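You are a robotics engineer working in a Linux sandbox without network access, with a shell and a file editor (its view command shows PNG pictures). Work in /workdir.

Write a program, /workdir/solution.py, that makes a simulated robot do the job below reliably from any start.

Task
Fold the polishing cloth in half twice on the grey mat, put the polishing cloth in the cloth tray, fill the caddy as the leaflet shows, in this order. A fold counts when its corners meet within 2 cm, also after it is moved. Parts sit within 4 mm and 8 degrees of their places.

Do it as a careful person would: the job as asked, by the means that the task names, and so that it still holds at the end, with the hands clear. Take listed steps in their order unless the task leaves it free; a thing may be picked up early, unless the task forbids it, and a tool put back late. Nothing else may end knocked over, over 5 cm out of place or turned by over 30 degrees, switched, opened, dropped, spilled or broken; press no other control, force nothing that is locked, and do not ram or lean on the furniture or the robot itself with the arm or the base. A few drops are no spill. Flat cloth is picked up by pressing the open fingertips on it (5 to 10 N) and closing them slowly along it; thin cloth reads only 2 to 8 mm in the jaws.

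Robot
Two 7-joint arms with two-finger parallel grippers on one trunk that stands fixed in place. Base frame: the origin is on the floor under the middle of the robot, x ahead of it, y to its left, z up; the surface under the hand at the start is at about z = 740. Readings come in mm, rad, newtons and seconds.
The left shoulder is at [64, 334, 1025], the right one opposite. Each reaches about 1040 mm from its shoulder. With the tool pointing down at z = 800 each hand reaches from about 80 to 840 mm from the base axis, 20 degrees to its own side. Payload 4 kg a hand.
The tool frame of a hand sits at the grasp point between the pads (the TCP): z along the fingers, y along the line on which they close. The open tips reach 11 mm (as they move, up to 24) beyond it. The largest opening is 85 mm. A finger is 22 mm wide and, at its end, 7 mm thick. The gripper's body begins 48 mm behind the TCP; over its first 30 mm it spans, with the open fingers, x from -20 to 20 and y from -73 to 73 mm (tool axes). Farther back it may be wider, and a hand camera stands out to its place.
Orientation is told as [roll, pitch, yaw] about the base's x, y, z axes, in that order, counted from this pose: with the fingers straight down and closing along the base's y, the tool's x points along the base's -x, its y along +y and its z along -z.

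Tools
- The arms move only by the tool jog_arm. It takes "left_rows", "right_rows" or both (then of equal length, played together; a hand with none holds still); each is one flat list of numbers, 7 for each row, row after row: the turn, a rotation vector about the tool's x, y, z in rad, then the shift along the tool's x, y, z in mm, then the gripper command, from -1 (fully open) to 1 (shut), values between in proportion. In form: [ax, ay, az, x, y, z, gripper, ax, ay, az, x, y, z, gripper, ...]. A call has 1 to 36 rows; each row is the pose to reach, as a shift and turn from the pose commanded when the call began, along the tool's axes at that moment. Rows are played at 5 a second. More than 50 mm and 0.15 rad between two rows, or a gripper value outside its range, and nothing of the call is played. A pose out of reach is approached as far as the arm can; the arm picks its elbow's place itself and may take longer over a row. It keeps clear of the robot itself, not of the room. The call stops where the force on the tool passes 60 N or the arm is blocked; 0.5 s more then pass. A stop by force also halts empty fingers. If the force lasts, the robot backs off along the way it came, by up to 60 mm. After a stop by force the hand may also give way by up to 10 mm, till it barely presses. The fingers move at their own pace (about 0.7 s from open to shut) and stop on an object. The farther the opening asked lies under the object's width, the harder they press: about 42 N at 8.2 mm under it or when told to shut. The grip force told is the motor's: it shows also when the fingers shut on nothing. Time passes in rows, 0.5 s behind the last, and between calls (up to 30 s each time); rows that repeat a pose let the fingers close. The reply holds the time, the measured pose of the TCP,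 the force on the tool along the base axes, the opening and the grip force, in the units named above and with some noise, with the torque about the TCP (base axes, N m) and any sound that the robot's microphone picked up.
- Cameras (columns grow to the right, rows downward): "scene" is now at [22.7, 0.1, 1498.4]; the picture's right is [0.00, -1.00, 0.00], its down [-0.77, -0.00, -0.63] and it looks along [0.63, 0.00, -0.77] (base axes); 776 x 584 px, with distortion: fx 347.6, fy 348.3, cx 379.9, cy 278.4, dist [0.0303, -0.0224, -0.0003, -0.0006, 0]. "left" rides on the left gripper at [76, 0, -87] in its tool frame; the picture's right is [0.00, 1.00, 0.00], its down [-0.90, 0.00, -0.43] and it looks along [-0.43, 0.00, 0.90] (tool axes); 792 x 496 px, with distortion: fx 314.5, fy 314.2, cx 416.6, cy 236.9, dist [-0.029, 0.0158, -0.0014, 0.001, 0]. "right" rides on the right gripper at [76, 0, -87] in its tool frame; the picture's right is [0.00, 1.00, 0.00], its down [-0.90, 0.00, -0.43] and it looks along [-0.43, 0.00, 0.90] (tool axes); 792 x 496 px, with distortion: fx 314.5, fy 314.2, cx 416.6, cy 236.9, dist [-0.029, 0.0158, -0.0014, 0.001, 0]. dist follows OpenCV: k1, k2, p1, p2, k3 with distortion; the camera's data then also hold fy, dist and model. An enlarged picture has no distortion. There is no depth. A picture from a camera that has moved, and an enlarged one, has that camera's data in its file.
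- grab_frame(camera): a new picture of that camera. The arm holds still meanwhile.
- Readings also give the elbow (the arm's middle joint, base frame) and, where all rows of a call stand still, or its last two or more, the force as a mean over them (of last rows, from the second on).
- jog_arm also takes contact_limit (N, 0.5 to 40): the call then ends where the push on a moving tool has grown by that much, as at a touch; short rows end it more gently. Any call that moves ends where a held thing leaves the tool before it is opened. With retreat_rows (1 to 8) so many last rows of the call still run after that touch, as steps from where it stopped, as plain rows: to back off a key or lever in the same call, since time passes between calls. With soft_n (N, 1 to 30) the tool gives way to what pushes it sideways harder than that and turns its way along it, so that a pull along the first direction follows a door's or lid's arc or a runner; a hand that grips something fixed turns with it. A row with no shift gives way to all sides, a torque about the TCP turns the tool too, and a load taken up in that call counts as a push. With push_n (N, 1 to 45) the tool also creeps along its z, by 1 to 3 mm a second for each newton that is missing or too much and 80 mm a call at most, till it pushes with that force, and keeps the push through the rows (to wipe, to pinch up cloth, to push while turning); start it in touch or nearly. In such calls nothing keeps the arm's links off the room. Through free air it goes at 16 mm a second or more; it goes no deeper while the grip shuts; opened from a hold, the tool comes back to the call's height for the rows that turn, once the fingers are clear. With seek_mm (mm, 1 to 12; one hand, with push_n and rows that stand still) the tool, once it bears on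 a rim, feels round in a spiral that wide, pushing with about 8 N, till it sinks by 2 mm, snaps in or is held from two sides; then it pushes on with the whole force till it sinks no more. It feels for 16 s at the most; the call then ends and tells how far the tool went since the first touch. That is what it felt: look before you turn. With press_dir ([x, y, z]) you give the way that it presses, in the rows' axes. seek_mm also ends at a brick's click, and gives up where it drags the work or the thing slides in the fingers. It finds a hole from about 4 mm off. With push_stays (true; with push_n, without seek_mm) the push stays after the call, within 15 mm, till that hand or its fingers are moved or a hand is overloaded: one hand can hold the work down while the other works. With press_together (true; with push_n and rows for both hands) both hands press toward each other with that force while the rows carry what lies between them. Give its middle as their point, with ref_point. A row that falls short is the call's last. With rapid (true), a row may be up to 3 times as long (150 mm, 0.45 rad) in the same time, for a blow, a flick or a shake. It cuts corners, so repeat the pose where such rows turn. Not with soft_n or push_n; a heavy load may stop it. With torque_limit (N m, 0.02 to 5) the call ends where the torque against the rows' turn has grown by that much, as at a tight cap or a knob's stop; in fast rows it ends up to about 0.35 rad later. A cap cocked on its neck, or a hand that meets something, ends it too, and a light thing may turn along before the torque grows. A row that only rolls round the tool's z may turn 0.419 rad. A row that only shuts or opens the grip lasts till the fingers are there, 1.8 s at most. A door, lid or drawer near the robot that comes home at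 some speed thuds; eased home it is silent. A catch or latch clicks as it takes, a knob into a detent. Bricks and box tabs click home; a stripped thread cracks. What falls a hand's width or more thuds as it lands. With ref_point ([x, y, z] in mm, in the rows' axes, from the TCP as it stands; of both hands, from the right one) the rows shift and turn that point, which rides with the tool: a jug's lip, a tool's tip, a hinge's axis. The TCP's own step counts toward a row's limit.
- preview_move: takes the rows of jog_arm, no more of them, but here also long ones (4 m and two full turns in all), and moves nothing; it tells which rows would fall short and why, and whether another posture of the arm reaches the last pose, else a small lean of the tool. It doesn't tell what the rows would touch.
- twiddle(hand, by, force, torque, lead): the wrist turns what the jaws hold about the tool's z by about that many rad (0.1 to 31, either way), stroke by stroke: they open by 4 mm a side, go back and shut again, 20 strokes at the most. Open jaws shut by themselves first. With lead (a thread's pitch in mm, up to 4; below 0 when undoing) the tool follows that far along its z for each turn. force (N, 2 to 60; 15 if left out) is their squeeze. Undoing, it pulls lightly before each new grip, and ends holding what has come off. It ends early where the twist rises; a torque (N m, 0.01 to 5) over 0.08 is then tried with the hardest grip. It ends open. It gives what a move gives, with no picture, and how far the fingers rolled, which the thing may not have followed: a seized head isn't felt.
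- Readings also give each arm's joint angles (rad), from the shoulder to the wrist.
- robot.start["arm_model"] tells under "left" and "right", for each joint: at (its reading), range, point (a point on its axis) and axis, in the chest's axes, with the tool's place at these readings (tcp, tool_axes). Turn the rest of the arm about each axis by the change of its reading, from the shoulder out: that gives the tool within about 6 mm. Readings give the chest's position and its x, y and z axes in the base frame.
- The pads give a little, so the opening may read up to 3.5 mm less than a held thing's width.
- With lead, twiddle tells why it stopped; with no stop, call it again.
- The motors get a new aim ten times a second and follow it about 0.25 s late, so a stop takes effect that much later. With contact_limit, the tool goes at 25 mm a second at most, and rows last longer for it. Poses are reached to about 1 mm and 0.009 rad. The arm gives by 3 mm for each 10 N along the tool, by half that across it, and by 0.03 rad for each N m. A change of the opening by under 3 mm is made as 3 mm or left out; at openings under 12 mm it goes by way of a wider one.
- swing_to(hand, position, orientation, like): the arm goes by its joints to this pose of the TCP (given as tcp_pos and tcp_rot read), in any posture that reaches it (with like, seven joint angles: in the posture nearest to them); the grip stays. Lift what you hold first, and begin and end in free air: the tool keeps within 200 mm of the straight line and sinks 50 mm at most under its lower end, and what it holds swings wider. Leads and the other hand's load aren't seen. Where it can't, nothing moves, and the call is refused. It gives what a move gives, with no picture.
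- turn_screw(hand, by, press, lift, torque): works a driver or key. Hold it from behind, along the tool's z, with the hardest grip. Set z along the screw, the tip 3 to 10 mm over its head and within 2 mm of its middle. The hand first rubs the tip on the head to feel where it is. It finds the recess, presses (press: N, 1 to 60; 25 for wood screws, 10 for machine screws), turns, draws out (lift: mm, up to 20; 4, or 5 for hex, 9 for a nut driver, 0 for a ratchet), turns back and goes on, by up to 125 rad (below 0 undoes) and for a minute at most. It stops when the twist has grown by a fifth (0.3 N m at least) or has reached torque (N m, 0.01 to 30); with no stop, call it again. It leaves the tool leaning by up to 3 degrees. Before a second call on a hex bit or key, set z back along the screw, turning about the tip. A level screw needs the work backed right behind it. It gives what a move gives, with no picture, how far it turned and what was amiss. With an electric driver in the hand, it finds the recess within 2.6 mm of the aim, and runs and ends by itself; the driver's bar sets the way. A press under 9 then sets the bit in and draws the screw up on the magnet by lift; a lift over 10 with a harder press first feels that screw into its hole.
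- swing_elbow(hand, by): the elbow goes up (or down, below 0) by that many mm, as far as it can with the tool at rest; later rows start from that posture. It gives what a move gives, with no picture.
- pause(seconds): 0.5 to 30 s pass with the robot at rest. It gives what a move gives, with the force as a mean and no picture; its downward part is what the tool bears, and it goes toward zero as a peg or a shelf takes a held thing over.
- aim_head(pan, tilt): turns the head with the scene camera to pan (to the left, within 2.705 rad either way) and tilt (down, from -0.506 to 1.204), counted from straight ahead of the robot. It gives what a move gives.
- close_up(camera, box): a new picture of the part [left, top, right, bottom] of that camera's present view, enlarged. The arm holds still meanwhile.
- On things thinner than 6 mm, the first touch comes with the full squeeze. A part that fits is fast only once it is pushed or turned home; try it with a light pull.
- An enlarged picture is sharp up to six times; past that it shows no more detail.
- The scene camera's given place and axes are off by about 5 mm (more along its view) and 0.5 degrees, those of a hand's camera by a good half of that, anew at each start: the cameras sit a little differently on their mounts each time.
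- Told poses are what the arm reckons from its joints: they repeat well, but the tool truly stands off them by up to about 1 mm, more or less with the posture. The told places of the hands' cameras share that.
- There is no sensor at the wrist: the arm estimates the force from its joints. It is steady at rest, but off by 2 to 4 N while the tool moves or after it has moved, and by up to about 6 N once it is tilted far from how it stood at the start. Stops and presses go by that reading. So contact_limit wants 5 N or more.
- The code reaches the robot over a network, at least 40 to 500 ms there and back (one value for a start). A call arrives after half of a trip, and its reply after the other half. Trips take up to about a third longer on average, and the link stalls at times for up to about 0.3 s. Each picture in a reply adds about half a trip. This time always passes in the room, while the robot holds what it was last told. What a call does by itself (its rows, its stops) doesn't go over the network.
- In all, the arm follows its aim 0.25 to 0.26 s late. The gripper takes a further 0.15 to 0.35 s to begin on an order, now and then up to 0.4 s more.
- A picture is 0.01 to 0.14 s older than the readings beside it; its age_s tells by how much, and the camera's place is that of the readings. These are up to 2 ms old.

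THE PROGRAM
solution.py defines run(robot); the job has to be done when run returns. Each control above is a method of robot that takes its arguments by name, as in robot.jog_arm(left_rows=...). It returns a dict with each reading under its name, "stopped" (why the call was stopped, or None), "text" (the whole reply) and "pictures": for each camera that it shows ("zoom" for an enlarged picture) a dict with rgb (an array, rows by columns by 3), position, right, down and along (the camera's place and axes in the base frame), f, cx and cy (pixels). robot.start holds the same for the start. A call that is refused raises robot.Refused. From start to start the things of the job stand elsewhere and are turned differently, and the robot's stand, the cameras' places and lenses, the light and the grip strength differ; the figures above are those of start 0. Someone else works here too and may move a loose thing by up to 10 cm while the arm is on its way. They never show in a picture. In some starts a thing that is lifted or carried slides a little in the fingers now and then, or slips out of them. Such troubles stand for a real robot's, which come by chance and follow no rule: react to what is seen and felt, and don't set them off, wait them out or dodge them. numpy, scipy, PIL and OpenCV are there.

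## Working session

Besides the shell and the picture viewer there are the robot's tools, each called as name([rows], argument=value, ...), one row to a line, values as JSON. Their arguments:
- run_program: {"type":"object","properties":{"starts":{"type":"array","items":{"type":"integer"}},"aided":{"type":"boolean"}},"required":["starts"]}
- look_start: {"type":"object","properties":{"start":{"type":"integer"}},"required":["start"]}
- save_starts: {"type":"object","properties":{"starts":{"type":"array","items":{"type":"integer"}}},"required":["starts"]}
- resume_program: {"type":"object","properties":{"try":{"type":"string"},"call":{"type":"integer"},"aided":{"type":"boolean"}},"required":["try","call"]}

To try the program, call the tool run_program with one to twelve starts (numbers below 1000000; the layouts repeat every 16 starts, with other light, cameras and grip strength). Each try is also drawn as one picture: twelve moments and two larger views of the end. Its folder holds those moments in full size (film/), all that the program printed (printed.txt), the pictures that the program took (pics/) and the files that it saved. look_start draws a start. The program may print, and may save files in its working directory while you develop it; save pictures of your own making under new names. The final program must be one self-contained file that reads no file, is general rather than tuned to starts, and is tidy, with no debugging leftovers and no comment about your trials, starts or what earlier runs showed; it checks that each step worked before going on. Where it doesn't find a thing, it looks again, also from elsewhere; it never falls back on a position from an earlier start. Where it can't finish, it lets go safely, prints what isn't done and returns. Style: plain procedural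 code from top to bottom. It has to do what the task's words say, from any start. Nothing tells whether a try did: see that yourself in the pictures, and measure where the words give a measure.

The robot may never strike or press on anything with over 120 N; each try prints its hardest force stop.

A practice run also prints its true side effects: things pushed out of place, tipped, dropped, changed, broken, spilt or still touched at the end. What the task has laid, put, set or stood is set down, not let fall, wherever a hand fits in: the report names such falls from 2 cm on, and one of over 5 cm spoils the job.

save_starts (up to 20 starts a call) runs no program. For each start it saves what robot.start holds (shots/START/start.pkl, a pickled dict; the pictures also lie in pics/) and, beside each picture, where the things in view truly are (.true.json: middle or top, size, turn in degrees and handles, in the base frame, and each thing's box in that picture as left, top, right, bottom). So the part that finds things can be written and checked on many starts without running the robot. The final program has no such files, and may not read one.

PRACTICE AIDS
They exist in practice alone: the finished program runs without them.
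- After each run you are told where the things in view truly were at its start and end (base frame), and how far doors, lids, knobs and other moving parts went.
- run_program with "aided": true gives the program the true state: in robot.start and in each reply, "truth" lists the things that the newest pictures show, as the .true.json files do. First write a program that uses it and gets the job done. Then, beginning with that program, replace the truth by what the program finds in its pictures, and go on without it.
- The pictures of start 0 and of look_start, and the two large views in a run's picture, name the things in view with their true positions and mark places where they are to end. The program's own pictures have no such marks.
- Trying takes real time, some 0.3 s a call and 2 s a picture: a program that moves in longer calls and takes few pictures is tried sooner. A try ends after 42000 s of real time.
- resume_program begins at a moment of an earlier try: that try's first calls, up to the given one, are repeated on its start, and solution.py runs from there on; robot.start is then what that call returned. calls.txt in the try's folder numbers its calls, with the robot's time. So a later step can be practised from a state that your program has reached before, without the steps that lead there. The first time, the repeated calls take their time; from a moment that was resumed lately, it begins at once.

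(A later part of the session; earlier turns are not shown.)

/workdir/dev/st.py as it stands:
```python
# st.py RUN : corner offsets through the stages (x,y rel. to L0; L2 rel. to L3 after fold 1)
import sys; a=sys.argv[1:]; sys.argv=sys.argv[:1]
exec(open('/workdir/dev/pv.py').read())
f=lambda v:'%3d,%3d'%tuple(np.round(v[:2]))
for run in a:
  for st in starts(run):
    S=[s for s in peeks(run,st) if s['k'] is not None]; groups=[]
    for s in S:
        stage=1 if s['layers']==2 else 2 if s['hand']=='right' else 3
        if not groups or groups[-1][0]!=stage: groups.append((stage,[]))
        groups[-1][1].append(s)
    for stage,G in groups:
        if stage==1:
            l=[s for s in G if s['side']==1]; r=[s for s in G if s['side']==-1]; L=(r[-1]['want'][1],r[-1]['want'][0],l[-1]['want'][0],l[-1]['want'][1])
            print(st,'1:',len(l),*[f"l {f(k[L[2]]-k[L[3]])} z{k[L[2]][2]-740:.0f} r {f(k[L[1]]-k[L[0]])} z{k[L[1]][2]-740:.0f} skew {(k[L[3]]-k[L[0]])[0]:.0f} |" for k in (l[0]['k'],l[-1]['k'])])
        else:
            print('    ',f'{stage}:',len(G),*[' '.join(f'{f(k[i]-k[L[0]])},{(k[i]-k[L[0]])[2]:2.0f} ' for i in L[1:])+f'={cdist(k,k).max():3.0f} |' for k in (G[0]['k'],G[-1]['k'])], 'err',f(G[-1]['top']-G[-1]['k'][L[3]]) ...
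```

```bash
cd /workdir; ls; wc -l src/*.py; python3 dev/st.py 064
```

```text
__pycache__
dev
pics
runs
shots
solution.py
src
start0
view
   253 src/a_core.py
   112 src/c_camera.py
   186 src/d_things.py
   122 src/e_paths.py
   331 src/f_parts.py
   769 src/g_cloth.py
   141 src/x_run.py
    65 src/z_dev.py
  1979 total
1392 1: 3 l -10,-15 z8 r  10, -5 z5 skew -14 | l   0, -5 z13 r   1,  1 z7 skew -14 |
     2: 1  -2,  8, 7   -1, -8, 3    6,-16,23 = 30 |  -2,  8, 7   -1, -8, 3    6,-16,23 = 30 | err  -4,  6 mem   4, -5
     3: 3   0,  6, 8    6, -7, 6   12, -4,28 = 31 |  -2,  4, 5   -4, -2, 7   -4,  1,19 = 19 | err   0,  2 mem  -1, -2
1393 1: 4 l  -1, -2 z4 r   6, 10 z5 skew -12 | l  -3, -6 z3 r   4,  6 z5 skew 4 |
     2: 4   8,  9, 2   -6,  3,13   74, 79, 5 =111 |   8,  9, 2  -43, 11, 1   30, 55, 5 = 85 | err -19,-59 mem   7, -3
     3: 3  10, 11, 2  -31,  3, 0   32, 65, 5 = 89 |   7, 10, 1  -49,  1, 1   -7, 47, 7 = 63 | err -17,-37 mem -33,  2
1395 1: 4 l  -5, -1 z1 r  -3, 16 z2 skew -18 | l   0,  0 z3 r   6,  6 z10 skew -16 |
     2: 2   1,  3, 9   -3,  5,18   26, 26,34 = 50 |  -1,  0, 7   -6, -3,12   -6, -6,22 = 24 | err   0,  3 mem   0, -3
     3: 1   2,  1, 8   -4, -2,18   41, 54, 4 = 73 |   2,  1, 8   -4, -2,18   41, 54, 4 = 73 | err -28,-23 mem  -1,  3
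1397 1: 2 l  11, -8 z6 r  11,  3 z5 skew -8 | l   0, -8 z6 r   4,  4 z6 skew -7 |
     2: 6  26,-17, 0   20,-17, 1   52,-40,35 = 74 |  22,-20, 0   29,-44, 0   51,-56,36 = 84 | err -33, 56 mem  14, 21
1398 1: 6 l   8, -1 z8 r  -6,  3 z9 skew -6 | l  -1,-20 z7 r  58,-12 z10 skew -6 |
1400 1: 4 l   3,  4 z2 r   4, 17 z3 skew -7 | l  -6, -8 z2 r   7,  3 z5 skew 1 |
     2: 6   9,  5, 2    0,-26, 1   22,-21,19 = 36 |   8,  7, 1  -12,-31, 0   -8,-10,21 = 43 | err  16,-10 mem   4,-10
     3: 1   7,  6, 2    4,-34,20    5, 23,31 = 58 |   7,  6, 2    4,-34,20    5, 23,31 = 58 | err  -9, 14 mem   7,-25
1402 1: 3 l   4,-11 z11 r   8,  4 z7 skew 2 | l  -2,-10 z9 r   4,  3 z6 skew 2 |
     2: 2   2,  2, 7   -8,  2, 5   37, 24,30 = 56 |  -2,  0, 5  -16, -4, 1   10,  6,20 = 34 | err  -5,-13 mem   0, -3
     3: 2   0,  1, 6  -12,  0, 4   17, 14,21 = 36 |  -4,  0, 6  -23,  2, 1  -10, 12,28 = 32 | err   4,-11 mem -13,  0
1403 1: 2 l  31, -2 z3 r  -6, 18 z6 skew -12 | l  12, -7 z3 r  -2,  5 z10 skew -16 |
     2: 2  -5,  2, 8   -5,  3,19   18, -5,12 = 25 |  -7,  0, 6  -16,  4,16   -2, -2,13 = 23 | err   0, -1 mem   1,  2
     3: 3  -1, -3, 7  -10, -1,16    6, -8,13 = 19 |  -1, -4, 5  -15,  0,12  -17,  9,12 = 23 | err   0, -2 mem -11,  1
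1404 1: 2 l   3,  3 z10 r   3, 10 z3 skew -1 | l  -3, -4 z11 r  -3,  2 z6 skew 2 |
     2: 3   2,  0, 1  -11,-14,10   -4,-18,21 = 28 |   2,  0, 1  -10,-11, 9   -7, -4,17 = 19 | err   1,  4 mem  -1,  1
     3: 2   8, -5, 9    2,-12,16    4,  4,17 = 20 |  12, -9, 0    3,-22,12    2, -6,16 = 25 | err   1,  2 mem   3,-10
1405 1: 4 l -16, -3 z1 r  -3,  4 z2 skew -14 | l   1, -1 z3 r   3,  0 z10 skew -11 |
     2: 5  -4, -1, 6   -4,-35, 1    4,-33,11 = 35 |  -5, -2, 6    0,-36, 2    0, -2,14 = 36 | err   1,  2 mem   5,  2
     3: 1   0,  1, 6   16,-27,24   19, 13,12 = 42 |   0,  1, 6   16,-27,24   19, 13,12 = 42 | err   0,  3 mem  16,-19
1406 1: 2 l   7, -9 z3 r   1,  8 z9 skew 2 | l   5, -8 z6 r  -1,  6 z8 skew 1 |
     2: 2  -1,  6, 3    2,  0, 5   -4, 10,14 = 18 |   0,  4, 2    4, -8, 3   -2, -5,14 = 15 | err   0, -1 mem   1, -5
     3: 1   0,  2, 5    8, -1, 6    2,  8,16 = 18 |   0,  2, 5    8, -1, 6    2,  8,16 = 18 | err   0,  2 mem   1, -1
1407 1: 3 l  11,  2 z8 r   2, 15 z5 skew 5 | l  -3, -7 z4 r   3,  4 z4 skew 6 |
     2: 1  -4,  4, 6   -7,  1, 8   -2, -5,15 = 16 |  -4,  4, 6   -7,  1, 8   -2, -5,15 = 16 | err   1,  3 mem   0, -1
     3: 1   0,  4, 7   -3,  1, 9    1,  8,11 = 14 |   0,  4, 7   -3,  1, 9    1,  8,11 = 14 | err   1,  1 mem  -1,  3
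```

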